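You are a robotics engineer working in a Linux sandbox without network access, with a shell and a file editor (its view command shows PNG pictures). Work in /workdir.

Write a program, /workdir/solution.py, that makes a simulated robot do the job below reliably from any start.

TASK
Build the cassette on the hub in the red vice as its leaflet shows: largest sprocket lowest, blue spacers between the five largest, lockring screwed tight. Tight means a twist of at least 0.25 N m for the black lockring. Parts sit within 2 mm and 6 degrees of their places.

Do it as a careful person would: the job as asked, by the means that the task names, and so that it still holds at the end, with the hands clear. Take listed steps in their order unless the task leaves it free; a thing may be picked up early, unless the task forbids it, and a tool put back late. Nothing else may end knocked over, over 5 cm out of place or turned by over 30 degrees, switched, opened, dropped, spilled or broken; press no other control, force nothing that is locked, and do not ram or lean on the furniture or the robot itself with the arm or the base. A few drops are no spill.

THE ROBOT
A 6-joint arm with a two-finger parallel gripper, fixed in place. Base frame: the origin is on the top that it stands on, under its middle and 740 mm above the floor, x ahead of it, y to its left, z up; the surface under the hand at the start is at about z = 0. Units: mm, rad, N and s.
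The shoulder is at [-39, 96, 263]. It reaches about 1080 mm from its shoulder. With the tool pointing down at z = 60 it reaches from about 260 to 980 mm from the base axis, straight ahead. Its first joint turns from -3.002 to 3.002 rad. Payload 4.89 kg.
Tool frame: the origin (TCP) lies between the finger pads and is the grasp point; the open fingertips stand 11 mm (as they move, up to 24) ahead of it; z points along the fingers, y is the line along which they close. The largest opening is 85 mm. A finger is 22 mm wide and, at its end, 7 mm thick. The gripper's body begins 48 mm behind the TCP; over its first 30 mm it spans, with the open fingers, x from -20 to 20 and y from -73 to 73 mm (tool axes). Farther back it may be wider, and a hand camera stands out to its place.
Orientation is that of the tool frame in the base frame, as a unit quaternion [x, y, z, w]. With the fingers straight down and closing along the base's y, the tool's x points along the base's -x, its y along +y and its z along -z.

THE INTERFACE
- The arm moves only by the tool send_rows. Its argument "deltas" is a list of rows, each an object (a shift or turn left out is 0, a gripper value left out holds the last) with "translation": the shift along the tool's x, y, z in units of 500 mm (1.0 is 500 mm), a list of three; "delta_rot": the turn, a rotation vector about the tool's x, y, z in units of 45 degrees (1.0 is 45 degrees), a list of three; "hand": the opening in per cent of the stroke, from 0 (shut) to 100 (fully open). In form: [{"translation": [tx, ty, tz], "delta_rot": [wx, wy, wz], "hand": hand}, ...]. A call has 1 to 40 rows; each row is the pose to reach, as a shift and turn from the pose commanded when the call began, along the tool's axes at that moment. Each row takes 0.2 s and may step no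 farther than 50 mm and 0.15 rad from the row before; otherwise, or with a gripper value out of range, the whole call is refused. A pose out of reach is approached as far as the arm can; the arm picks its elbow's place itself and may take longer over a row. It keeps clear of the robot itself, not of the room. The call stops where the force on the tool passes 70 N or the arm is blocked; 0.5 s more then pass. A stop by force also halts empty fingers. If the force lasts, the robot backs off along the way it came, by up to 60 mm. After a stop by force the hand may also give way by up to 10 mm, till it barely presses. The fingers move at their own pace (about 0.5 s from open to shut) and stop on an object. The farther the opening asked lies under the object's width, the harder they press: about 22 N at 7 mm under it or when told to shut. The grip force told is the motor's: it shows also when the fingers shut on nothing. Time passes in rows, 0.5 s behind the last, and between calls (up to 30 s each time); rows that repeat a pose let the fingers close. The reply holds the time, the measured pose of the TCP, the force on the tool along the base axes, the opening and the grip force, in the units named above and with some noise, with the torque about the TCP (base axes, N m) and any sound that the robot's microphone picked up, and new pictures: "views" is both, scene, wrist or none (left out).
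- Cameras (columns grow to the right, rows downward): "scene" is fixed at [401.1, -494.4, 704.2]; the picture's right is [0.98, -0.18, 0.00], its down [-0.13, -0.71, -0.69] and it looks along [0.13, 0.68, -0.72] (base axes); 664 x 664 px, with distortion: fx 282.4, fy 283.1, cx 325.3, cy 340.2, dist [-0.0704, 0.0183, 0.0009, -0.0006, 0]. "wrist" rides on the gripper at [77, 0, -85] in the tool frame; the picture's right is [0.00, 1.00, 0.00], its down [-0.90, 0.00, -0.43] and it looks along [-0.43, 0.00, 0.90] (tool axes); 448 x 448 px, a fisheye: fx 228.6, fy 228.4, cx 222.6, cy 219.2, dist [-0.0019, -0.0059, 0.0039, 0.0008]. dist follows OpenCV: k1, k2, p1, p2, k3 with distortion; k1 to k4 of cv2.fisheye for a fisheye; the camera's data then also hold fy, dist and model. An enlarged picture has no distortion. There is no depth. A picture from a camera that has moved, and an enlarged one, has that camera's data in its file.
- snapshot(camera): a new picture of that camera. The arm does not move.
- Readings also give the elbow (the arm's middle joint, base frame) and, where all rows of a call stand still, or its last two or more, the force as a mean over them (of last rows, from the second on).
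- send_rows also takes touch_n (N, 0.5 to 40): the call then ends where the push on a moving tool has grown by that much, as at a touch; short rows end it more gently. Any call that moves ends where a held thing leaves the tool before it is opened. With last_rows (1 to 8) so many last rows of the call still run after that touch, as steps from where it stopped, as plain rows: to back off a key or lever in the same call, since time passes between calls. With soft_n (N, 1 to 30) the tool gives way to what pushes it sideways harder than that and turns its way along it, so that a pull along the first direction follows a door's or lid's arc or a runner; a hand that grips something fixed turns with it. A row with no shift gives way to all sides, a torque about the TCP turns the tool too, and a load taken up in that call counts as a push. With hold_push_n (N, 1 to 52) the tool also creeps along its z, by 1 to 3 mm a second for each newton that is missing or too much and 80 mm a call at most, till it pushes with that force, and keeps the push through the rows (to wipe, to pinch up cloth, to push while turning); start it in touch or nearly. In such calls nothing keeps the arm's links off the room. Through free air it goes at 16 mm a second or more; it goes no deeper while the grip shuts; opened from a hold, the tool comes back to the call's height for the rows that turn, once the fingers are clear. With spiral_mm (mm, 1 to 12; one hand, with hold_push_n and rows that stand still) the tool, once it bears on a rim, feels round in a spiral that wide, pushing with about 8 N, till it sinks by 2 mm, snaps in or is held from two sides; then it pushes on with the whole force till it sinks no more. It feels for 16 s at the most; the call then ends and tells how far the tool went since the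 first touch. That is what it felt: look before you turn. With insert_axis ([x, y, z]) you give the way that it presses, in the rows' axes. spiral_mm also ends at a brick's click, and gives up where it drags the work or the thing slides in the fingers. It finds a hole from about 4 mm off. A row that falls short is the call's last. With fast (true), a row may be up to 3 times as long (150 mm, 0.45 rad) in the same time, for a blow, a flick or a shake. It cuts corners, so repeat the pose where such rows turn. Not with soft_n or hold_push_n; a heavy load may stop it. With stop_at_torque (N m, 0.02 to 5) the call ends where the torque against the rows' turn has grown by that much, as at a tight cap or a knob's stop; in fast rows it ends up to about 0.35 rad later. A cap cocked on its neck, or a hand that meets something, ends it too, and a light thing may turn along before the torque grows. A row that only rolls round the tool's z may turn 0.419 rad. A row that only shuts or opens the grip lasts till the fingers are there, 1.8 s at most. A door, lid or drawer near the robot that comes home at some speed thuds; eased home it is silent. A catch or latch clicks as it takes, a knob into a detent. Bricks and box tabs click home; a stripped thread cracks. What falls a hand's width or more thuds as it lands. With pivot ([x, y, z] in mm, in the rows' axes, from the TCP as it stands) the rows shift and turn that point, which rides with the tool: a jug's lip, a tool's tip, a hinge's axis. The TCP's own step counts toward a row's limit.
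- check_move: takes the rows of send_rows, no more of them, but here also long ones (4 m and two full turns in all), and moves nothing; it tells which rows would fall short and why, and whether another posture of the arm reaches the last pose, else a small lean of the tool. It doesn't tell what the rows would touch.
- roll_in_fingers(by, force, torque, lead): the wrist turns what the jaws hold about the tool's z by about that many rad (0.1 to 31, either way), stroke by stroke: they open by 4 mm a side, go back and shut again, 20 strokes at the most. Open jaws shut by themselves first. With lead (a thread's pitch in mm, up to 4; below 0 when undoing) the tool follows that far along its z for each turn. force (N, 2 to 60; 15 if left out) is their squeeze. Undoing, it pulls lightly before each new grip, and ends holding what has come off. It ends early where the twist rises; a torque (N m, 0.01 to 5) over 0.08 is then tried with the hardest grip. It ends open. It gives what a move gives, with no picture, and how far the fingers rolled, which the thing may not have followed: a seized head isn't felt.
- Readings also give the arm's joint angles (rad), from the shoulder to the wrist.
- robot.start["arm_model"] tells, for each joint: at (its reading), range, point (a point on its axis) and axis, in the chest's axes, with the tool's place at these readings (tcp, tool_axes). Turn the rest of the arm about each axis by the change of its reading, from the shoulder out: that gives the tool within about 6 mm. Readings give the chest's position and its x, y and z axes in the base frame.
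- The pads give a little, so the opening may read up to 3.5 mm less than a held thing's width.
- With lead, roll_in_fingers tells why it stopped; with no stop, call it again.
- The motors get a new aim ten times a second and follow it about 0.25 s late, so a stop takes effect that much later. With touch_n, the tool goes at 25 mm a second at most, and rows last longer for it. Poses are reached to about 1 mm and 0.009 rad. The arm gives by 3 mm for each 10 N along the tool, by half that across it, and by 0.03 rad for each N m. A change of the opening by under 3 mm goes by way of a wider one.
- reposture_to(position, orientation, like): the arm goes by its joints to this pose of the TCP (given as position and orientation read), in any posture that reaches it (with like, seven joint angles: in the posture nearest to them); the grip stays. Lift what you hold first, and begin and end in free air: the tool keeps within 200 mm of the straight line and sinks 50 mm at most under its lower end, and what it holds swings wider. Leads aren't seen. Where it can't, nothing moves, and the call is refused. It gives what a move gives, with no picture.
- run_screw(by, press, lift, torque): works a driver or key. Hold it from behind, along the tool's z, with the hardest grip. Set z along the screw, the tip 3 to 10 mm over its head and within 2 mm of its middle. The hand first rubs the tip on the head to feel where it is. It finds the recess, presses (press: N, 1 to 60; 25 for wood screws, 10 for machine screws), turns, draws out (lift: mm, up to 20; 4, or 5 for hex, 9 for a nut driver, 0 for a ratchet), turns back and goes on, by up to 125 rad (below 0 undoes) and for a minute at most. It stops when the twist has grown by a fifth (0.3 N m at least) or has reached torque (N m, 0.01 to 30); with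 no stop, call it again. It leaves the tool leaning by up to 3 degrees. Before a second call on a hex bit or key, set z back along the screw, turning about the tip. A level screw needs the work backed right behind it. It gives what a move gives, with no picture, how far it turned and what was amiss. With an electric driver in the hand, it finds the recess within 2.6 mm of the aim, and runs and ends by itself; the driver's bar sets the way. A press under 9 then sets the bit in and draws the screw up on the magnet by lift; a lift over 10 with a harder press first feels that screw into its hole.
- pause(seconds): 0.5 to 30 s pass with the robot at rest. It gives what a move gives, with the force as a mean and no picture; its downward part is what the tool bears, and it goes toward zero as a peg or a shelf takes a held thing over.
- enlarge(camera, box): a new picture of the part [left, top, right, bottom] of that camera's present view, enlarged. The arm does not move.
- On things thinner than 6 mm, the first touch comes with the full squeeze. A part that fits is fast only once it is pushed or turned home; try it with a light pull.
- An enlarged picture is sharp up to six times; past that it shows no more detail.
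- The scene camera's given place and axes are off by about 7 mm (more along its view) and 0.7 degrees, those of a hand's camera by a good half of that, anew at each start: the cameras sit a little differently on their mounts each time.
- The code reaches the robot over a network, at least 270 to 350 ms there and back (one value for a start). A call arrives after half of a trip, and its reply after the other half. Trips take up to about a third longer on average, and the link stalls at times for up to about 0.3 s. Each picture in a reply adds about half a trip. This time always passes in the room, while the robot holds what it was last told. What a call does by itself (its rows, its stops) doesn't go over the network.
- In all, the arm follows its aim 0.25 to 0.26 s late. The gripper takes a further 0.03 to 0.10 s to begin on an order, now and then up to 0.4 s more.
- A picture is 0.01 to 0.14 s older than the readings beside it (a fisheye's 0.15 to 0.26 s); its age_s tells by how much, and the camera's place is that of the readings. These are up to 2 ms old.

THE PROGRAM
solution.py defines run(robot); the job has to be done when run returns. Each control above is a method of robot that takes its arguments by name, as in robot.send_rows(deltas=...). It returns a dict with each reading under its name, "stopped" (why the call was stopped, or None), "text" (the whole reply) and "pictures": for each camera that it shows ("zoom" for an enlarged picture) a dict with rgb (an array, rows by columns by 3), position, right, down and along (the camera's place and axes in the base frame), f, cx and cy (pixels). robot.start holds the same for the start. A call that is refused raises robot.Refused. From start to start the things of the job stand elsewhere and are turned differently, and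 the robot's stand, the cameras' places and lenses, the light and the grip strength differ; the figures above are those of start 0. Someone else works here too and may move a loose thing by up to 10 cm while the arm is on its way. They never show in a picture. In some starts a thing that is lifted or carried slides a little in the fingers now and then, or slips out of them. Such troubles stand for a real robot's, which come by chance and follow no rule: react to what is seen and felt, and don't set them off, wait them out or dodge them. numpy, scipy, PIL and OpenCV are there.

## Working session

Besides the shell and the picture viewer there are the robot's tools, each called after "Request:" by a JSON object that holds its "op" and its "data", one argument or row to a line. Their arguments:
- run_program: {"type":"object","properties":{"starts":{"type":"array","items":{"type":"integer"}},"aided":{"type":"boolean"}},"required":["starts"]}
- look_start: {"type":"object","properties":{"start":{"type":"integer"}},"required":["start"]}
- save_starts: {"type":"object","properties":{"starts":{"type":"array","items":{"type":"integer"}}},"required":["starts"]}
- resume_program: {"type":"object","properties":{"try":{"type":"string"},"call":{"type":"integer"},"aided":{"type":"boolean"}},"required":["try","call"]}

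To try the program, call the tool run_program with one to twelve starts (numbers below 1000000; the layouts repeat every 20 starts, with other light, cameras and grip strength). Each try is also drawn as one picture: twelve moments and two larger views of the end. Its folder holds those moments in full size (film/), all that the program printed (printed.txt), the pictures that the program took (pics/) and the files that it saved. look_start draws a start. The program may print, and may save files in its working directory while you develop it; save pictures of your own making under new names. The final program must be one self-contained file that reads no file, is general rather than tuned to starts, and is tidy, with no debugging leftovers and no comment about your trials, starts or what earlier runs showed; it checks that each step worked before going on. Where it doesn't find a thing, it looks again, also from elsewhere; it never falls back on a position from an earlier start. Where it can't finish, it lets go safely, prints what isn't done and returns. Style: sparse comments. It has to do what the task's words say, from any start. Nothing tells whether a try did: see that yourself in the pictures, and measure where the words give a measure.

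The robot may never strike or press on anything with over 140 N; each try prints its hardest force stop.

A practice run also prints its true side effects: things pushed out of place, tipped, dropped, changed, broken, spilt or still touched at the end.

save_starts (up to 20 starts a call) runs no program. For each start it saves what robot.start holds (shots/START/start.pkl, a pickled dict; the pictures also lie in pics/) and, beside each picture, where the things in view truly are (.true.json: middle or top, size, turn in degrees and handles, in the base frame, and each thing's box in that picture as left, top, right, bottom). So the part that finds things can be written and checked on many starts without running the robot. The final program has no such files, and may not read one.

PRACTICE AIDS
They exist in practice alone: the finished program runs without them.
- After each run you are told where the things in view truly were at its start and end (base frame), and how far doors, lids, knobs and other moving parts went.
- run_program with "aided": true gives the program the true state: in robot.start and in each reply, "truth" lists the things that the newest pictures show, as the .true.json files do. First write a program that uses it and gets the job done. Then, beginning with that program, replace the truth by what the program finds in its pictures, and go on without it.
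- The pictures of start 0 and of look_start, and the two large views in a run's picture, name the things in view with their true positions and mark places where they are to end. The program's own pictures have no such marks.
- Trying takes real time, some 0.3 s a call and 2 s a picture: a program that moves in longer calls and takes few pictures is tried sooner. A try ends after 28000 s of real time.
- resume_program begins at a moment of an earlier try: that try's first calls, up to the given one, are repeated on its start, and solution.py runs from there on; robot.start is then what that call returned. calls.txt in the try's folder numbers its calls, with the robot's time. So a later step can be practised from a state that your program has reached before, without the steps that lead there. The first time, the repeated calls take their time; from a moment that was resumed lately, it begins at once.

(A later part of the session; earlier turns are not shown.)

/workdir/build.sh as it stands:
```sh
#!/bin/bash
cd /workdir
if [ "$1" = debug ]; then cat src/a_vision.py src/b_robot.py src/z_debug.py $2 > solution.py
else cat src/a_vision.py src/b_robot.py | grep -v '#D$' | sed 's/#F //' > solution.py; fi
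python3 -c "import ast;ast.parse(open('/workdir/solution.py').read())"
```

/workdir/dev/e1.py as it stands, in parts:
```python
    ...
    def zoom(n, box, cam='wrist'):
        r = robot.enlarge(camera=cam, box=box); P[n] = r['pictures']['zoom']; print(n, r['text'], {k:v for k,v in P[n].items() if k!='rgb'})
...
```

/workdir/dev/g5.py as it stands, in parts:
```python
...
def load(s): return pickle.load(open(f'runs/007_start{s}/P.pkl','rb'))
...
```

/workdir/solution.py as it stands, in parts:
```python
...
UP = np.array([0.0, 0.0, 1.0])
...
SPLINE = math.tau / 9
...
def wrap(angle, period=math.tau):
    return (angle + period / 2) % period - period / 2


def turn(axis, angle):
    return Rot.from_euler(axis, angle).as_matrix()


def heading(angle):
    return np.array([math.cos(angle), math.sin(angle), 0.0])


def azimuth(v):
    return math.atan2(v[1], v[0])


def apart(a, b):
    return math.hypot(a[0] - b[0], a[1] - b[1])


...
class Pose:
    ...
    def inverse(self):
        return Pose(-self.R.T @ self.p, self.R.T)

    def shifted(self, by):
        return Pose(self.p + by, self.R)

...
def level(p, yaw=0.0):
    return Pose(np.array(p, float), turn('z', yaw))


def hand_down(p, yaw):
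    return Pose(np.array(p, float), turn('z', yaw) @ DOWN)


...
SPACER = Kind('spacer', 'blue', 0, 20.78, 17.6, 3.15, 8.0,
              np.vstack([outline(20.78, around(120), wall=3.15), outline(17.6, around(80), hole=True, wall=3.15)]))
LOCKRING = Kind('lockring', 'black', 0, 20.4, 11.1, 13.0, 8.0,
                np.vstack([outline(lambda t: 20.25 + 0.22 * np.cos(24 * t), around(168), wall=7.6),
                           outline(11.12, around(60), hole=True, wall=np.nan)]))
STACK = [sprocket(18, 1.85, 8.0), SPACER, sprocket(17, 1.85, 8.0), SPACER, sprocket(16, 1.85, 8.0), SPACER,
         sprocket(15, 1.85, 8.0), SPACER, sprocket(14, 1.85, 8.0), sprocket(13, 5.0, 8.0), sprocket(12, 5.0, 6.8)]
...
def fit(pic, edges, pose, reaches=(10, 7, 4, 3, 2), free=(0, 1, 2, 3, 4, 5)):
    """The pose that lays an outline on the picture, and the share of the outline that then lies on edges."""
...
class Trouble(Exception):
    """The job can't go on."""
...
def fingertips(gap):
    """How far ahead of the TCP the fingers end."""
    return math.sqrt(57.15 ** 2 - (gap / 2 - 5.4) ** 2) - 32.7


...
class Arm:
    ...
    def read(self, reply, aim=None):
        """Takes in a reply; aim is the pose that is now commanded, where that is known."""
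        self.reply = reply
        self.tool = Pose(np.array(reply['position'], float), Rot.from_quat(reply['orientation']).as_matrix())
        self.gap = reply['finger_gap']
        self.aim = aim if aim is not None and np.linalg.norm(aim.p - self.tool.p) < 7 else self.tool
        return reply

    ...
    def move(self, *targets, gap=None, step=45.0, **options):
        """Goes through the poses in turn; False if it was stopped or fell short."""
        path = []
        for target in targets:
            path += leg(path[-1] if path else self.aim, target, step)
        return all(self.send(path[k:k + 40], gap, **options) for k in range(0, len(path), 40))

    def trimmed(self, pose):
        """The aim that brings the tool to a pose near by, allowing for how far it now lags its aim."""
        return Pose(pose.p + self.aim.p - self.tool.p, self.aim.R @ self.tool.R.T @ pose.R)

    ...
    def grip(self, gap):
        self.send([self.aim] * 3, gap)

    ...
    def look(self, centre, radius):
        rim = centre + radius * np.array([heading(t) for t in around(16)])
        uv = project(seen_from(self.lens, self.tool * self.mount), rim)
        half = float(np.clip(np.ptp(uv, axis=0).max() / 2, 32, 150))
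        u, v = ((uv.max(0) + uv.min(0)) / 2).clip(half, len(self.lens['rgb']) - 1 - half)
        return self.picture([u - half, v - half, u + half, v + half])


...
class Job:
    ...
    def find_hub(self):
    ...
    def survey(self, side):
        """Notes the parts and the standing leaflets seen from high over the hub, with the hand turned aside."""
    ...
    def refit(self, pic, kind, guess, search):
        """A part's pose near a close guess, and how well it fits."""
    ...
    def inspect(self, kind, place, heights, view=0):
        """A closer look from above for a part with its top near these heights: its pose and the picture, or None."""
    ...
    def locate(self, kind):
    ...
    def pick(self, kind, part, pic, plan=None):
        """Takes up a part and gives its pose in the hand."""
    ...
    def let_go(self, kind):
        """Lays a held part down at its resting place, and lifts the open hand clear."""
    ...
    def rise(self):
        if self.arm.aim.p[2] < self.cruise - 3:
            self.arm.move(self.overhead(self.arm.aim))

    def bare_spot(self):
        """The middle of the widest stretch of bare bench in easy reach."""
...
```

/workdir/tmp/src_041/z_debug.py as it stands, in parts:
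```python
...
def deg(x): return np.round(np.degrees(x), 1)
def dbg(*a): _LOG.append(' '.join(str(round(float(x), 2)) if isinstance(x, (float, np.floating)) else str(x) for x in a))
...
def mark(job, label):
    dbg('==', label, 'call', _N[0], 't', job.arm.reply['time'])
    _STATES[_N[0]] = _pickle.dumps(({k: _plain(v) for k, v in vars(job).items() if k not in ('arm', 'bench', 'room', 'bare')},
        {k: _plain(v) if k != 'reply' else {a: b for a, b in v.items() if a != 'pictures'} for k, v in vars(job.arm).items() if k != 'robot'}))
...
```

View /workdir/runs/042_start4032/film.png

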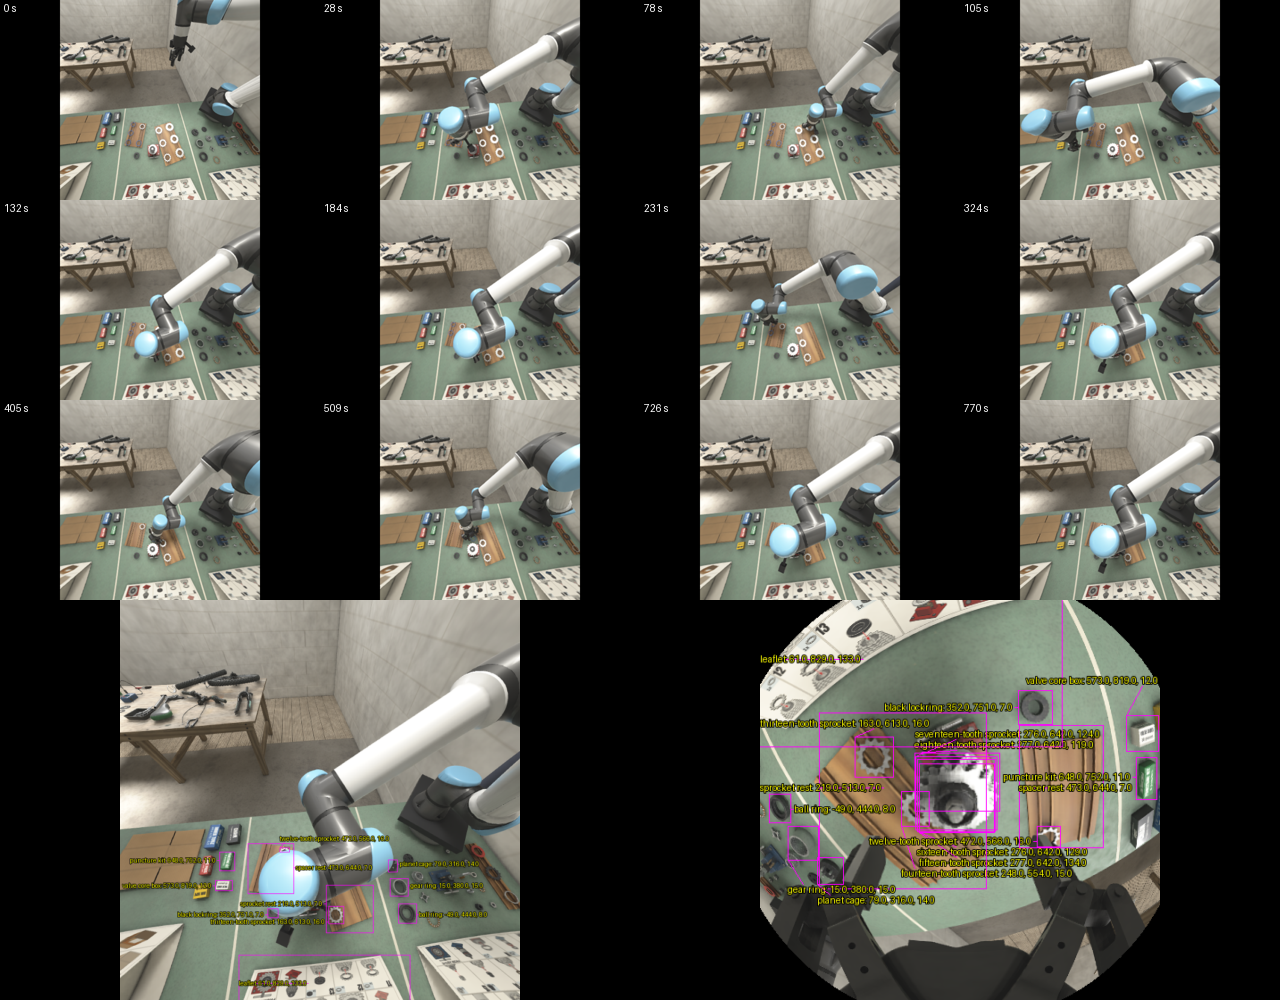

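```bash
cd /workdir; cat > dev/zoom.py <<'E'
import sys,glob
from PIL import Image, ImageDraw
run,cols,W=sys.argv[1],int(sys.argv[2]),int(sys.argv[3]); ks=sys.argv[4:]
rows=(len(ks)+cols-1)//cols
im=Image.new('RGB',(W*cols,W*rows))
for i,k in enumerate(ks):
    t=Image.open(f'/workdir/runs/{run}/pics/{int(k):03d}_zoom.png').convert('RGB').resize((W,W))
    ImageDraw.Draw(t).text((4,4),k,fill=(255,255,0))
    im.paste(t,(i%cols*W,i//cols*W))
im.save('/workdir/tmp/a.png')
E
python3 dev/zoom.py 042_start4032 4 330 232 236 251 255 281 285 301 306 331 335 351 355 371 391 411 415; cat runs/042_start4032/pics/232_zoom.json
```

```text
{"position": [379.9, 523.2, 290.4], "right": [-0.7036, -0.7106, 0.0014], "down": [-0.6405, 0.6351, 0.4318], "along": [-0.3077, 0.3029, -0.902], "f": 1390.2, "cx": 234.1, "cy": 479.5, "age_s": 0.249}
```

View /workdir/tmp/a.png

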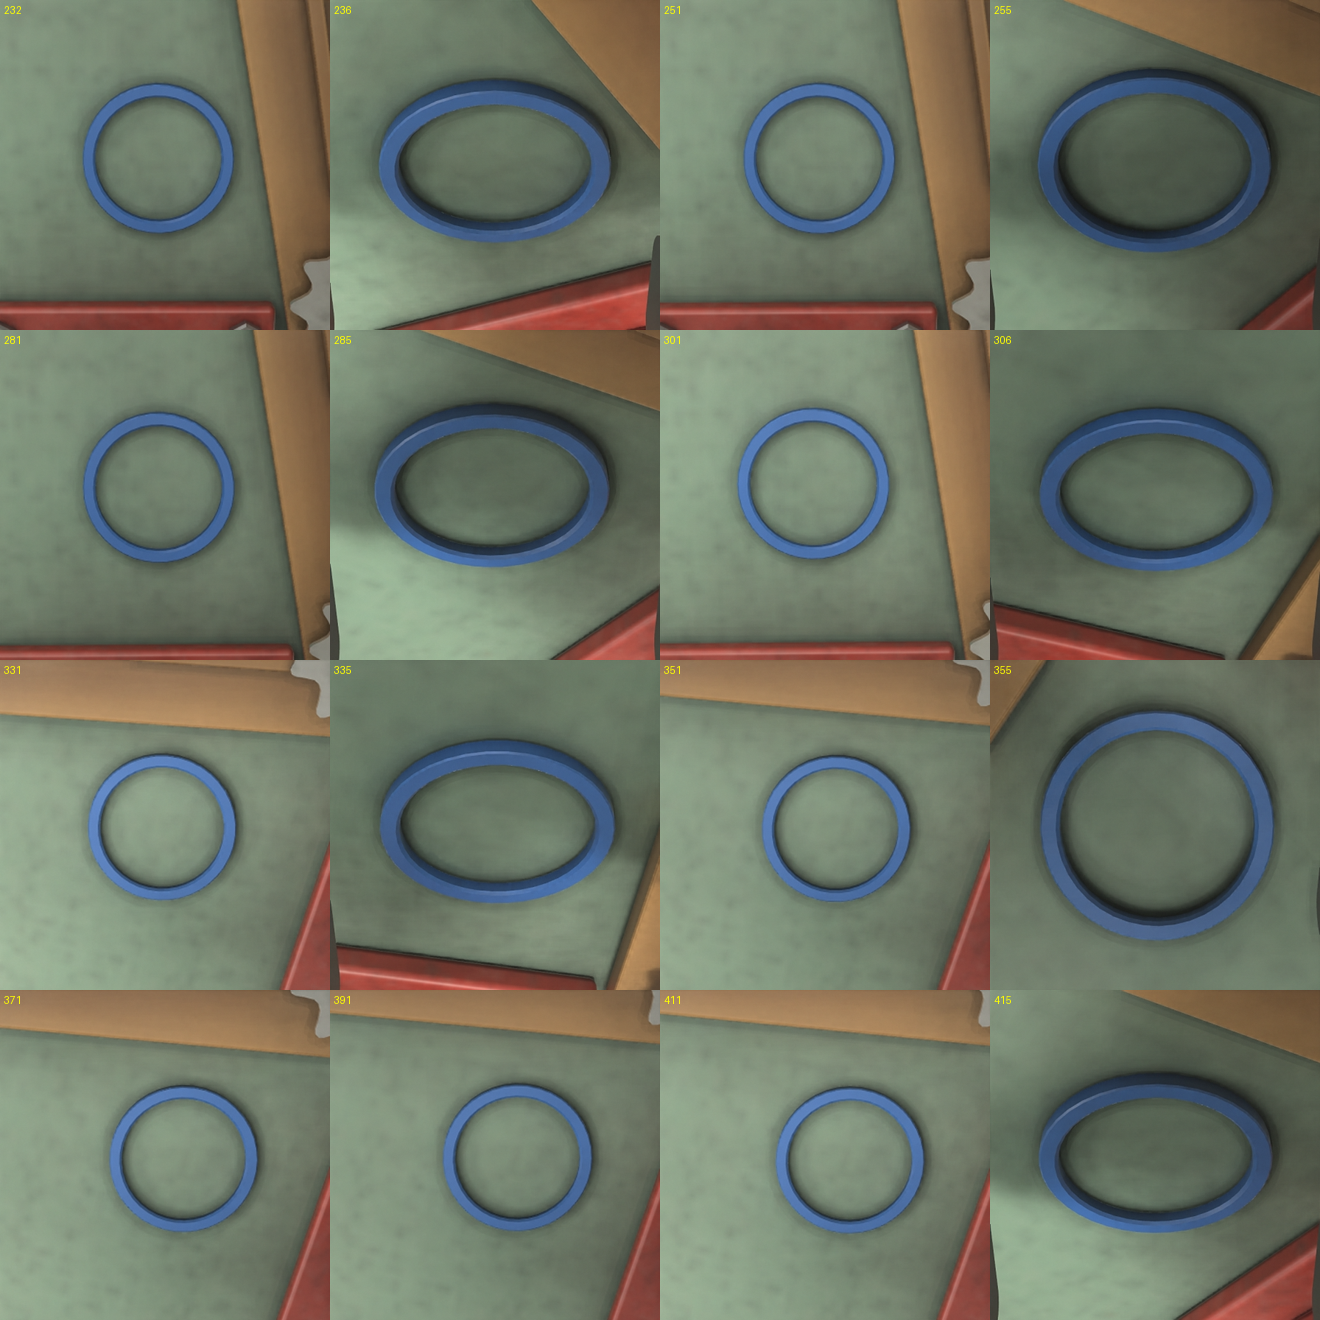

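```bash
cd /workdir; python3 - <<'E'
import glob,json,numpy as np
for run in ('042_start4019','042_start4032'):
    print(run)
    for f in sorted(glob.glob(f'runs/{run}/pics/*_zoom.json')):
        d=json.load(open(f)); p=np.array(d['position'])
        if p[2]<175:
            along=np.array(d['along']); down=np.array(d['down'])
            z=np.cos(.4449)*along-np.sin(.4449)*down
            x=-np.sin(.4449)*along-np.cos(.4449)*down
            tcp=p-77*x+84.2*z
            print(' ',f[-13:-10],tcp.round(0),'lean',round(float(np.arcsin(x[2])),2),'roll',round(d['right'][2],2),'yaw',round(np.degrees(np.arctan2(d['right'][1],d['right'][0]))-90))
E
cat tmp/x8.py; cat dev/trials.py; python3 dev/trials.py 039 | tail -60
```

```text
042_start4019
  050 [177. 415.  48.] lean -0.0 roll 0.0 yaw -239
  073 [548. 682.  59.] lean -0.0 roll 0.0 yaw -5
  099 [123. 504.  49.] lean -0.0 roll -0.0 yaw -239
  122 [483. 713.  57.] lean 0.0 roll -0.0 yaw -24
  145 [ 70. 593.  50.] lean 0.0 roll 0.0 yaw -238
  168 [385. 665.  57.] lean 0.0 roll 0.0 yaw -205
  189 [262. 468.  52.] lean 0.0 roll 0.0 yaw -239
  210 [414. 745.  57.] lean -0.0 roll -0.0 yaw -25
  241 [332. 682.  49.] lean -0.3 roll 0.12 yaw -152
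  262 [334. 678.  50.] lean -0.24 roll 0.06 yaw -181
  283 [339. 698.  47.] lean 0.59 roll -0.12 yaw 74
  320 [338. 684.  49.] lean -0.48 roll 0.11 yaw -157
  356 [338. 685.  49.] lean 0.54 roll -0.13 yaw 64
  377 [333. 676.  49.] lean -0.46 roll 0.1 yaw -154
  392 [272. 638. 161.] lean -0.71 roll -0.14 yaw 67
  398 [208. 558.  51.] lean -0.0 roll 0.0 yaw -265
  427 [154. 644.  57.] lean -0.0 roll 0.0 yaw -239
  447 [503. 607.  59.] lean 0.0 roll -0.0 yaw -26
  480 [307. 870.  53.] lean -0.0 roll -0.0 yaw 80
042_start4032
  049 [281. 417.  48.] lean -0.0 roll -0.0 yaw -34
  073 [468. 730.  58.] lean 0.0 roll 0.0 yaw -238
  096 [194. 475.  50.] lean 0.0 roll 0.0 yaw -214
  118 [399. 681.  57.] lean 0.0 roll -0.0 yaw -248
  140 [108. 533.  51.] lean 0.0 roll -0.0 yaw -214
  162 [549. 604.  58.] lean 0.0 roll -0.0 yaw -238
  184 [336. 498.  52.] lean 0.0 roll 0.0 yaw -34
  206 [509. 666.  58.] lean -0.0 roll 0.0 yaw -238
  236 [329. 571.  45.] lean -0.35 roll -0.0 yaw -250
  255 [325. 574.  46.] lean -0.2 roll 0.0 yaw 80
  285 [330. 571.  44.] lean -0.35 roll 0.0 yaw 80
  306 [341. 577.  45.] lean -0.35 roll -0.0 yaw -200
  335 [338. 571.  45.] lean -0.35 roll 0.0 yaw -210
  355 [334. 578.  43.] lean 0.35 roll -0.0 yaw 0
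  375 [329. 573.  44.] lean -0.35 roll 0.0 yaw -240
  395 [331. 576.  44.] lean -0.35 roll -0.0 yaw -210
  415 [322. 572.  43.] lean -0.35 roll 0.0 yaw 80

# dev only: drill of grips on a flat plate
import itertools
def _try(self, kind, part, lean, press, squeeze, s0):
    arm = self.arm
    corner = abs(lean) > 0.01
    gaps = part.yaw + np.arange(kind.teeth) * math.tau / kind.teeth
    yaws = grip_turns(kind, part) if corner else np.add.outer(gaps, [math.pi / 2, -math.pi / 2]).ravel()
    yaw = min(yaws, key=lambda t: abs(wrap(t - azimuth(part.p))))
    def pose(part):
        R = turn('z', yaw) @ DOWN @ turn('y', lean)
        if not corner: return Pose(part.p - 8 * UP - R[:, 2] * fingertips(kind.width), R)
        tips = placed(outline(kind.radius, around(kind.teeth), -kind.bite), part)
        across = tips @ R[:, 1]
        c = np.array([-11 * np.sign(lean), 0, fingertips(kind.width)]) - R.T @ heading(yaw) * s0 * np.sign(lean)
        return Pose((tips[across.argmin()] + tips[across.argmax()]) / 2 - R @ c, R)
    opening = kind.width + 6
    arm.move(pose(part).shifted(25 * UP), gap=opening)
    seen, q = self.refit(arm.look(part.p, kind.radius + 8), kind, part, 6)
    g = pose(seen)
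    arm.move(g.shifted(9 * UP), step=5, touch_n=4)
    growth = (fingertips(kind.width) - fingertips(opening)) * math.cos(lean)
    arm.move(arm.trimmed(g.shifted(-growth * UP)), step=2, touch_n=4)
    arm.move(arm.aim.shifted((growth - press) * UP), step=2)
    arm.grip(kind.width - squeeze)
    info = [round(arm.gap - kind.width, 1), arm.reply['grip_force'], arm.reply['contact_force'][2]]
    rest = arm.aim.shifted(press * UP)
    def held(): return arm.gap > kind.width - squeeze + 1.2 and arm.reply['grip_force'] > 2.5
    if not held(): return 'miss', info, seen.p
    if not arm.move(arm.aim.shifted(14 * UP), step=4) or not held(): return 'lift', info, seen.p
    info.append(round(arm.gap - kind.width, 1))
    up = arm.aim.shifted(45 * UP)
    for k in range(2):
        d = 90 * heading(azimuth(part.p) + k * 1.57 + 3.14)
        if not arm.move(up, Pose(up.p + d, turn('z', 0.28) @ up.R), up) or not held(): return 'carry%d' % k, info, arm.tool.p * [1, 1, 0]
    arm.read(arm.robot.pause(seconds=8))
    if not held(): return 'wait', info, seen.p
    now = arm.tool * (rest.inverse() * seen)
    p, q = self.refit(arm.look(now.p, kind.radius + 8), kind, now, 6)
    info += ['tilt', float(deg(p.tilt)), round(q, 2)]
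    home = self.spot + (rest.p - seen.p) + seen.p[2] * UP
    end = Pose(home, turn('z', self.rng.uniform(-.3, .3)) @ rest.R)
    arm.move(end.shifted(12 * UP)); arm.move(end, step=3, touch_n=3)
    return 'OK', info, self.spot
def _build(self):
    self.find_hub()
    self.survey(0); self.survey(1.57)
    self.rng = rng = np.random.default_rng(int(self.hub.p[0] * 1e4))
    kind = [STACK[8], STACK[6], STACK[8], STACK[4]][rng.integers(4)]
    self.spot = spot = self.bare_spot()
    mark(self, kind.name)
    part, pic = self.locate(kind)
    held = self.pick(kind, part, pic)
    self.resting = level(spot, part.yaw) * held.inverse()
    self.let_go(kind)
    V = VARIANTS()
    place = spot
    for i in rng.permutation(len(V))[:TRIALS]:
        found = self.inspect(kind, place * [1, 1, 0], (2,))
        if not found:
            self.seen = []; self.survey(0); found = self.locate(kind)
        if found[0].tilted or found[0].p[2] > 6 or apart(found[0].p, spot) > 120:
            held = self.pick(kind, *found)
            self.resting = level(spot, found[0].yaw) * held.inverse()
            self.let_go(kind); place = spot
            continue
        out, info, place = _try(self, kind, found[0], *V[i])
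        dbg('TRIAL', kind.teeth, *V[i], out, *info)
        self.arm.grip(kind.width + 10)
        self.rise()
    self.built = STACK + [LOCKRING]
def _safe(self):
    try: _build(self)
    except Mishap as m: dbg('MISHAP', m)
    raise Trouble('end of the drill')
Job.build = _safe
def VARIANTS(): return list(itertools.product((0, -0.3, -0.6), (0, 1.5, 3), (3.5, 6), (0.7,)))
TRIALS = 18
import sys,glob,collections
T=[l.split()[1:] for p in sys.argv[1:] for f in sorted(glob.glob(f'/workdir/runs/{p}_*/log.txt')) for l in open(f) if l.startswith('TRIAL')]
D=collections.defaultdict(list)
for t in T: D[tuple(map(float,t[1:5]))].append(t)
for k in sorted(D):
    v=D[k]; ok=[t for t in v if t[5]=='OK']
    print(k,f'{len(ok)}/{len(v)}',' '.join(t[5] for t in v if t[5]!='OK'),'| F',' '.join(t[7].split('.')[0] for t in v),'| Fz',' '.join(t[8].split('.')[0] for t in v),'| tilt',' '.join(t[11].split('.')[0] for t in ok))
(-0.6, 0.0, 3.5, 0.7) 2/5 carry0 carry0 miss | F 2 5 9 5 0 | Fz 2 2 0 1 0 | tilt 0 0
(-0.6, 0.0, 6.0, 0.7) 2/6 carry0 carry0 carry0 miss | F 7 18 10 14 12 0 | Fz 4 -0 3 0 3 -0 | tilt 0 0
(-0.6, 1.5, 3.5, 0.7) 2/5 lift carry1 miss | F 2 5 6 7 0 | Fz 4 5 4 4 1 | tilt 0 0
(-0.6, 1.5, 6.0, 0.7) 1/4 lift carry0 carry0 | F 10 17 11 12 | Fz 4 5 6 5 | tilt 0
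(-0.6, 3.0, 3.5, 0.7) 2/6 carry0 lift miss miss | F 3 5 0 9 5 0 | Fz 8 6 0 7 8 0 | tilt 0 0
(-0.6, 3.0, 6.0, 0.7) 1/5 lift miss carry1 lift | F 9 0 15 11 12 | Fz 7 0 8 11 9 | tilt 0
(-0.3, 0.0, 3.5, 0.7) 2/5 lift lift lift | F 6 4 6 7 6 | Fz 0 3 0 -0 2 | tilt 0 1
(-0.3, 0.0, 6.0, 0.7) 1/5 lift miss lift lift | F 4 2 13 4 3 | Fz 6 7 1 5 5 | tilt 0
(-0.3, 1.5, 3.5, 0.7) 0/5 lift lift carry1 lift lift | F 3 3 7 6 7 | Fz 4 6 4 5 4 | tilt 
(-0.3, 1.5, 6.0, 0.7) 3/6 lift lift lift | F 10 18 17 14 11 4 | Fz 6 4 5 5 4 10 | tilt 0 0 0
(-0.3, 3.0, 3.5, 0.7) 0/5 lift lift lift lift lift | F 4 6 7 6 8 | Fz 10 10 6 11 10 | tilt 
(-0.3, 3.0, 6.0, 0.7) 1/5 miss lift lift lift | F 0 10 14 12 14 | Fz 4 12 7 10 8 | tilt 0
(0.0, 0.0, 3.5, 0.7) 0/5 lift miss miss lift miss | F 3 2 0 2 1 | Fz 4 4 5 5 5 | tilt 
(0.0, 0.0, 6.0, 0.7) 0/6 miss miss miss miss carry0 miss | F 4 0 2 0 11 2 | Fz 5 2 7 1 3 7 | tilt 
(0.0, 1.5, 3.5, 0.7) 0/5 miss lift lift lift lift | F 3 4 3 4 2 | Fz 8 7 6 6 7 | tilt 
(0.0, 1.5, 6.0, 0.7) 0/5 miss miss miss lift miss | F 2 4 2 6 2 | Fz 9 13 7 9 6 | tilt 
(0.0, 3.0, 3.5, 0.7) 0/6 miss lift lift lift lift lift | F 3 5 3 6 3 3 | Fz 11 10 12 9 10 14 | tilt 
(0.0, 3.0, 6.0, 0.7) 0/6 lift lift lift lift lift miss | F 4 9 10 4 9 3 | Fz 16 10 12 11 14 13 | tilt 
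```

```bash
cd /workdir; ls runs/042_start4019/pics | grep png | tr '\n' ' ' | cut -c700-; python3 - <<'E'
import glob,subprocess
ks=[int(f[-12:-9]) for f in sorted(glob.glob('runs/042_start4019/pics/*_zoom.png'))]
want=[]
for k in (241,262,283,320,356,377):
    i=ks.index(k); want+= [ks[i-1],k]
i=ks.index(377); want+=ks[i+1:i+5]
print(want)
subprocess.run(['python3','dev/zoom.py','042_start4019','4','330']+[str(k) for k in want])
E
```

```text
.png 225_zoom.png 226_zoom.png 229_zoom.png 230_zoom.png 233_zoom.png 234_zoom.png 236_zoom.png 241_zoom.png 249_zoom.png 252_zoom.png 254_zoom.png 255_zoom.png 258_zoom.png 262_zoom.png 271_zoom.png 273_zoom.png 275_zoom.png 276_zoom.png 279_zoom.png 283_zoom.png 293_zoom.png 295_zoom.png 297_zoom.png 298_zoom.png 301_zoom.png 308_zoom.png 310_zoom.png 313_zoom.png 314_zoom.png 316_zoom.png 320_zoom.png 329_zoom.png 331_zoom.png 333_zoom.png 334_zoom.png 336_zoom.png 344_zoom.png 346_zoom.png 348_zoom.png 349_zoom.png 352_zoom.png 356_zoom.png 365_zoom.png 367_zoom.png 370_zoom.png 371_zoom.png 373_zoom.png 377_zoom.png 385_zoom.png 389_zoom.png 392_zoom.png 394_zoom.png 398_zoom.png 405_zoom.png 408_zoom.png 413_zoom.png 415_zoom.png 421_zoom.png 423_zoom.png 427_zoom.png 434_zoom.png 437_zoom.png 441_zoom.png 443_zoom.png 447_zoom.png 454_zoom.png 457_zoom.png 460_zoom.png 462_zoom.png 474_zoom.png 476_zoom.png 480_zoom.png 487_zoom.png 490_zoom.png 495_zoom.png 500_zoom.png 504_zoom.png 509_zoom.png 513_zoom.png 
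[236, 241, 258, 262, 279, 283, 316, 320, 352, 356, 373, 377, 385, 389, 392, 394]
```

View /workdir/tmp/a.png

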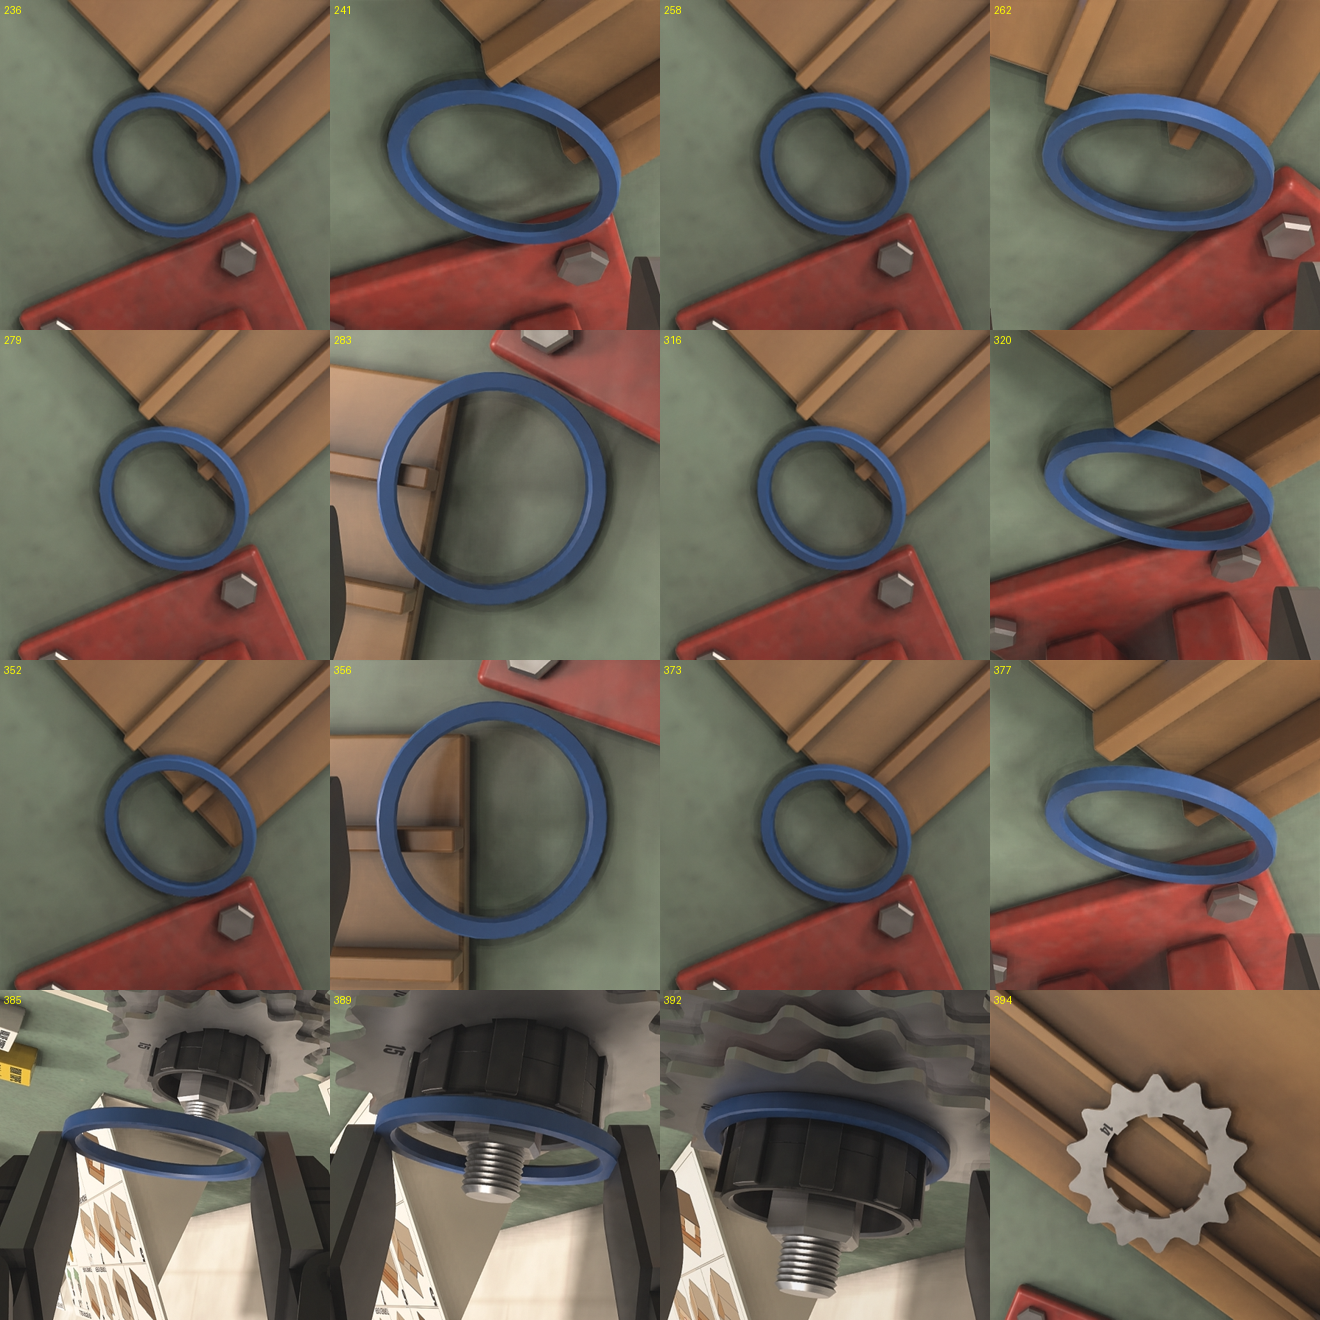

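```bash
cd /workdir; cat src/z_debug.py; grep -h "gripped" runs/030_start100[0-3]/log.txt | head -30
```

```text
import pickle as _pickle
np.set_printoptions(suppress=True, precision=2, linewidth=200)
_LOG, _PICS, _STATES = [], [], {}
RESUME = None
def deg(x): return np.round(np.degrees(x), 1)
def dbg(*a): _LOG.append(' '.join(str(round(float(x), 2)) if isinstance(x, (float, np.floating)) else str(x) for x in a))
def keep(pic, tool):
    _PICS.append({**{k: v for k, v in pic.items() if k != 'rgb'}, 'png': cv2.imencode('.jpg', pic['rgb'], [1, 97])[1].tobytes(), 'tool': (tool.p, tool.R), 'call': _N[0]})
    _LOG.append(f'      [pic {len(_PICS) - 1}]')
_N = [0]
class _Counted:
    def __init__(self, robot): self._r = robot; self.start = robot.start; self.Refused = robot.Refused
    def __getattr__(self, name):
        f = getattr(self._r, name)
        def g(**k):
            _N[0] += 1
            return f(**k)
        return g
def _plain(v):
    if isinstance(v, Pose): return ('Pose', v.p, v.R)
    if isinstance(v, Kind): return ('Kind', v.name)
    if isinstance(v, list): return [_plain(x) for x in v]
    if isinstance(v, tuple): return ('T', [_plain(x) for x in v])
    return v
def _rich(v):
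    if isinstance(v, tuple) and isinstance(v[0], str) and v[0] == 'Pose': return Pose(v[1], v[2])
    if isinstance(v, tuple) and isinstance(v[0], str) and v[0] == 'Kind': return next(k for k in KINDS if k.name == v[1])
    if isinstance(v, tuple) and isinstance(v[0], str) and v[0] == 'T': return tuple(_rich(x) for x in v[1])
    if isinstance(v, list): return [_rich(x) for x in v]
    return v
def mark(job, label):
    dbg('==', label, 'call', _N[0], 't', job.arm.reply['time'])
    _STATES[_N[0]] = _pickle.dumps(({k: _plain(v) for k, v in vars(job).items() if k not in ('arm', 'bench', 'room', 'bare')},
        {k: _plain(v) if k != 'reply' else {a: b for a, b in v.items() if a != 'pictures'} for k, v in vars(job.arm).items() if k != 'robot'}))
def restore(job):
    j, a = _pickle.loads(_pickle.load(open(f'/workdir/runs/{RESUME[0]}/states.pkl', 'rb'))[RESUME[1]])
    for k, v in j.items(): setattr(job, k, _rich(v))
    for k, v in a.items(): setattr(job.arm, k, _rich(v))
    _N[0] = RESUME[1]
_init = Job.__init__
def _init2(self, robot):
    if RESUME:
        robot.start = dict(robot.start, pictures={'wrist': None}, position=[0, 0, 0], orientation=[0, 0, 0, 1], finger_gap=0, arm_model={'point': [[60, 0, 0]]})
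    _init(self, robot)
    if RESUME: restore(self)
Job.__init__ = _init2
_run = run
def run(robot):
    _LOG.clear(); _PICS.clear()
    try:
        _run(_Counted(robot))
    finally:
        open('log.txt', 'w').write('\n'.join(_LOG).replace('\n      [pic', ' [pic') + '\n')
        _pickle.dump(_PICS, open('pics.pkl', 'wb'))
        _pickle.dump(_STATES, open('states.pkl', 'wb'))
 gripped 73.9 73.99 41.7 [0.23 0.5  7.5 ] [-0.4, 0.4, -0.5] [pic 15]
 gripped 42.2 41.56 42.2 [-0.16 -0.47 14.57] [-0.1, -0.8, 0.8] [pic 20]
 gripped 70.1 69.9 40.9 [-0.02 -1.05  8.55] [-0.5, -0.8, 0.1] [pic 25]
 gripped 42.2 41.56 42.0 [-0.51 -0.26 14.87] [0.3, 0.2, 0.8] [pic 30]
 gripped 66.1 65.81 41.5 [-0.79  0.37  9.15] [-0.2, -0.1, -0.1] [pic 35]
 gripped 40.1 41.56 41.8 [ 0.51  0.15 14.56] [0.5, 0.9, 0.5] [pic 40]
 gripped 62.0 61.71 41.2 [ 0.28 -0.43 10.71] [-0.8, 0.5, 0.1] [pic 45]
 gripped 41.8 41.56 41.5 [-0.12 -0.87 14.23] [1.0, -0.3, 0.2] [pic 50]
 gripped 57.9 57.59 41.8 [ 0.49 -0.4  11.35] [-0.4, 0.1, 0.5] [pic 55]
 gripped 53.5 53.47 41.8 [ 0.12  0.19 12.88] [0.2, -0.4, 0.6] [pic 60]
 gripped 50.0 49.33 42.3 [ 0.74 -1.44 14.31] [-0.5, 0.5, -0.7] [pic 65]
 gripped 41.0 40.8 42.0 [ 0.12 -0.01 14.56] [-0.4, 0.5, 0.0] [pic 70]
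 gripped 74.3 73.99 24.8 [-0.2   1.32  6.01] [1.1, -0.4, -0.4] [pic 15]
 gripped 42.0 41.56 25.4 [ 0.59  0.07 14.08] [-0.1, 0.4, -0.2] [pic 20]
 gripped 70.0 69.9 25.2 [-0.41  0.33  7.87] [-0.6, -0.4, 3.2] [pic 25]
 gripped 40.2 41.56 24.6 [-0.34  0.48 14.93] [-0.2, 0.5, 0.1] [pic 30]
 gripped 66.0 65.81 24.7 [ 0.29 -0.26  9.05] [0.0, -0.3, 0.2] [pic 35]
 gripped 39.9 41.56 25.3 [-0.34  0.24 14.76] [0.4, -0.4, 0.3] [pic 40]
 gripped 61.8 61.71 24.4 [-1.5   0.78 10.64] [-1.2, -0.8, 1.9] [pic 45]
 gripped 41.3 41.56 25.2 [ 1.08  0.06 14.03] [0.1, -0.2, 0.2] [pic 50]
 gripped 58.2 57.59 25.4 [-0.73  1.5  11.76] [-0.7, -0.2, 0.4] [pic 55]
 gripped 54.1 53.47 25.0 [-0.6   0.51 12.71] [0.3, -0.7, 2.4] [pic 60]
 gripped 48.9 49.33 24.6 [-1.03  0.54 14.23] [-0.5, -0.3, 0.0] [pic 65]
 gripped 40.6 40.8 25.2 [ 1.85 -0.8  16.65] [0.9, 0.2, -0.5] [pic 70]
 gripped 74.0 73.99 28.6 [ 0.32 -0.38  7.29] [0.6, -0.8, 0.2] [pic 15]
 gripped 42.0 41.56 28.3 [-0.18  0.05 14.71] [-0.4, 0.1, 0.4] [pic 20]
 gripped 69.7 69.9 29.0 [ 0.03 -1.02  7.83] [0.5, 0.2, 0.2] [pic 25]
 gripped 41.4 41.56 29.0 [-0.03 -0.03 14.73] [-0.6, -0.3, -0.9] [pic 30]
 gripped 66.0 65.81 28.7 [-0.54 -0.29 10.18] [0.2, -0.4, 0.2] [pic 35]
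 gripped 42.0 41.56 28.6 [-0.03 -0.54 14.74] [0.7, 0.2, -0.6] [pic 40]
```

```bash
cd /workdir; cat > tmp/x10.py <<'E'

# dev only: drill of the grip inside the bore
import itertools
def _try(self, kind, part, spread, press, side):
    arm = self.arm
    yaw = azimuth(part.p)
    if kind.teeth:
        yaw = min(part.yaw + (side + np.arange(18)) * SPLINE / 2, key=lambda t: abs(wrap(t - yaw)))
    def pose(part): return hand_down(part.p + (fingertips(10) - 8) * UP, yaw)
    arm.move(pose(part).shifted(25 * UP), gap=30)
    seen, q = self.refit(arm.look(part.p, kind.radius + 8), kind, part, 6)
    g = pose(seen)
    arm.move(g.shifted(12 * UP), step=5, gap=2)
    arm.move(arm.trimmed(g), step=2, touch_n=4)
    floor = arm.tool.p[2] - fingertips(2)
    arm.move(arm.aim.shifted(-press * UP), step=2)
    arm.grip(spread)
    info = [round(floor - seen.p[2], 1), arm.gap, arm.reply['grip_force'], arm.reply['contact_force'][2]]
    rest = arm.aim.shifted(press * UP)
    held = rest.inverse() * seen
    arm.look(seen.p, kind.radius + 8)
    ok = arm.move(arm.aim.shifted(14 * UP), step=4)
    pic = arm.look((arm.tool * held).p, kind.radius + 14)
    qs = [fit(pic, kind.rim, p, (8, 5, 3, 2))[1] for p in (arm.tool * held, seen)]
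    info += [arm.gap, arm.reply['grip_force'], round(qs[0], 2), round(qs[1], 2)]
    if qs[0] < qs[1]: return 'lift', info, seen.p
    up = arm.aim.shifted(45 * UP)
    for k in range(2):
        d = 90 * heading(azimuth(part.p) + k * 1.57 + 3.14)
        if not arm.move(up, Pose(up.p + d, turn('z', 0.28) @ up.R), up): return 'carry%d' % k, info, arm.tool.p * [1, 1, 0]
    arm.read(arm.robot.pause(seconds=8))
    now = arm.tool * held
    p, q = fit(arm.look(now.p, kind.radius + 8), kind.rim, now, (8, 5, 3, 2))
    info += [arm.gap, 'tilt', float(deg(p.tilt)), round(q, 2)]
    if q < 0.3: return 'lost', info, seen.p
    home = self.spot + (rest.p - seen.p) + seen.p[2] * UP
    end = Pose(home, turn('z', self.rng.uniform(-.3, .3)) @ rest.R)
    arm.move(end.shifted(12 * UP)); arm.move(end, step=3, touch_n=3)
    return 'OK', info, self.spot
def _build(self):
    self.find_hub()
    self.survey(0); self.survey(1.57)
    self.rng = rng = np.random.default_rng(int(self.hub.p[0] * 1e4))
    kind = KS[rng.integers(len(KS))]
    self.spot = spot = self.bare_spot()
    mark(self, kind.name)
    part, pic = self.locate(kind)
    held = self.pick(kind, part, pic)
    self.resting = level(spot, part.yaw) * held.inverse()
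    self.let_go(kind)
    V = VARIANTS()
    place = spot
    for i in rng.permutation(len(V))[:TRIALS]:
        found = self.inspect(kind, place * [1, 1, 0], (2,))
        if not found:
            self.seen = []; self.survey(0); found = self.locate(kind)
        if found[0].tilted or found[0].p[2] > 6 or apart(found[0].p, spot) > 120:
            held = self.pick(kind, *found)
            self.resting = level(spot, found[0].yaw) * held.inverse()
            self.let_go(kind); place = spot
            continue
        out, info, place = _try(self, kind, found[0], *V[i])
        dbg('TRIAL', kind.teeth, *V[i], out, *info)
        self.arm.grip(2)
        self.rise()
    self.built = STACK + [LOCKRING]
def _safe(self):
    try: _build(self)
    except Mishap as m: dbg('MISHAP', m)
    raise Trouble('end of the drill')
Job.build = _safe
KS = [STACK[8], STACK[0], SPACER]
def VARIANTS(): return list(itertools.product((15, 19, 26), (0, 1.2), (0, 0.5)))
TRIALS = 8
E
./build.sh debug tmp/x10.py
```

```text
(no output)
```

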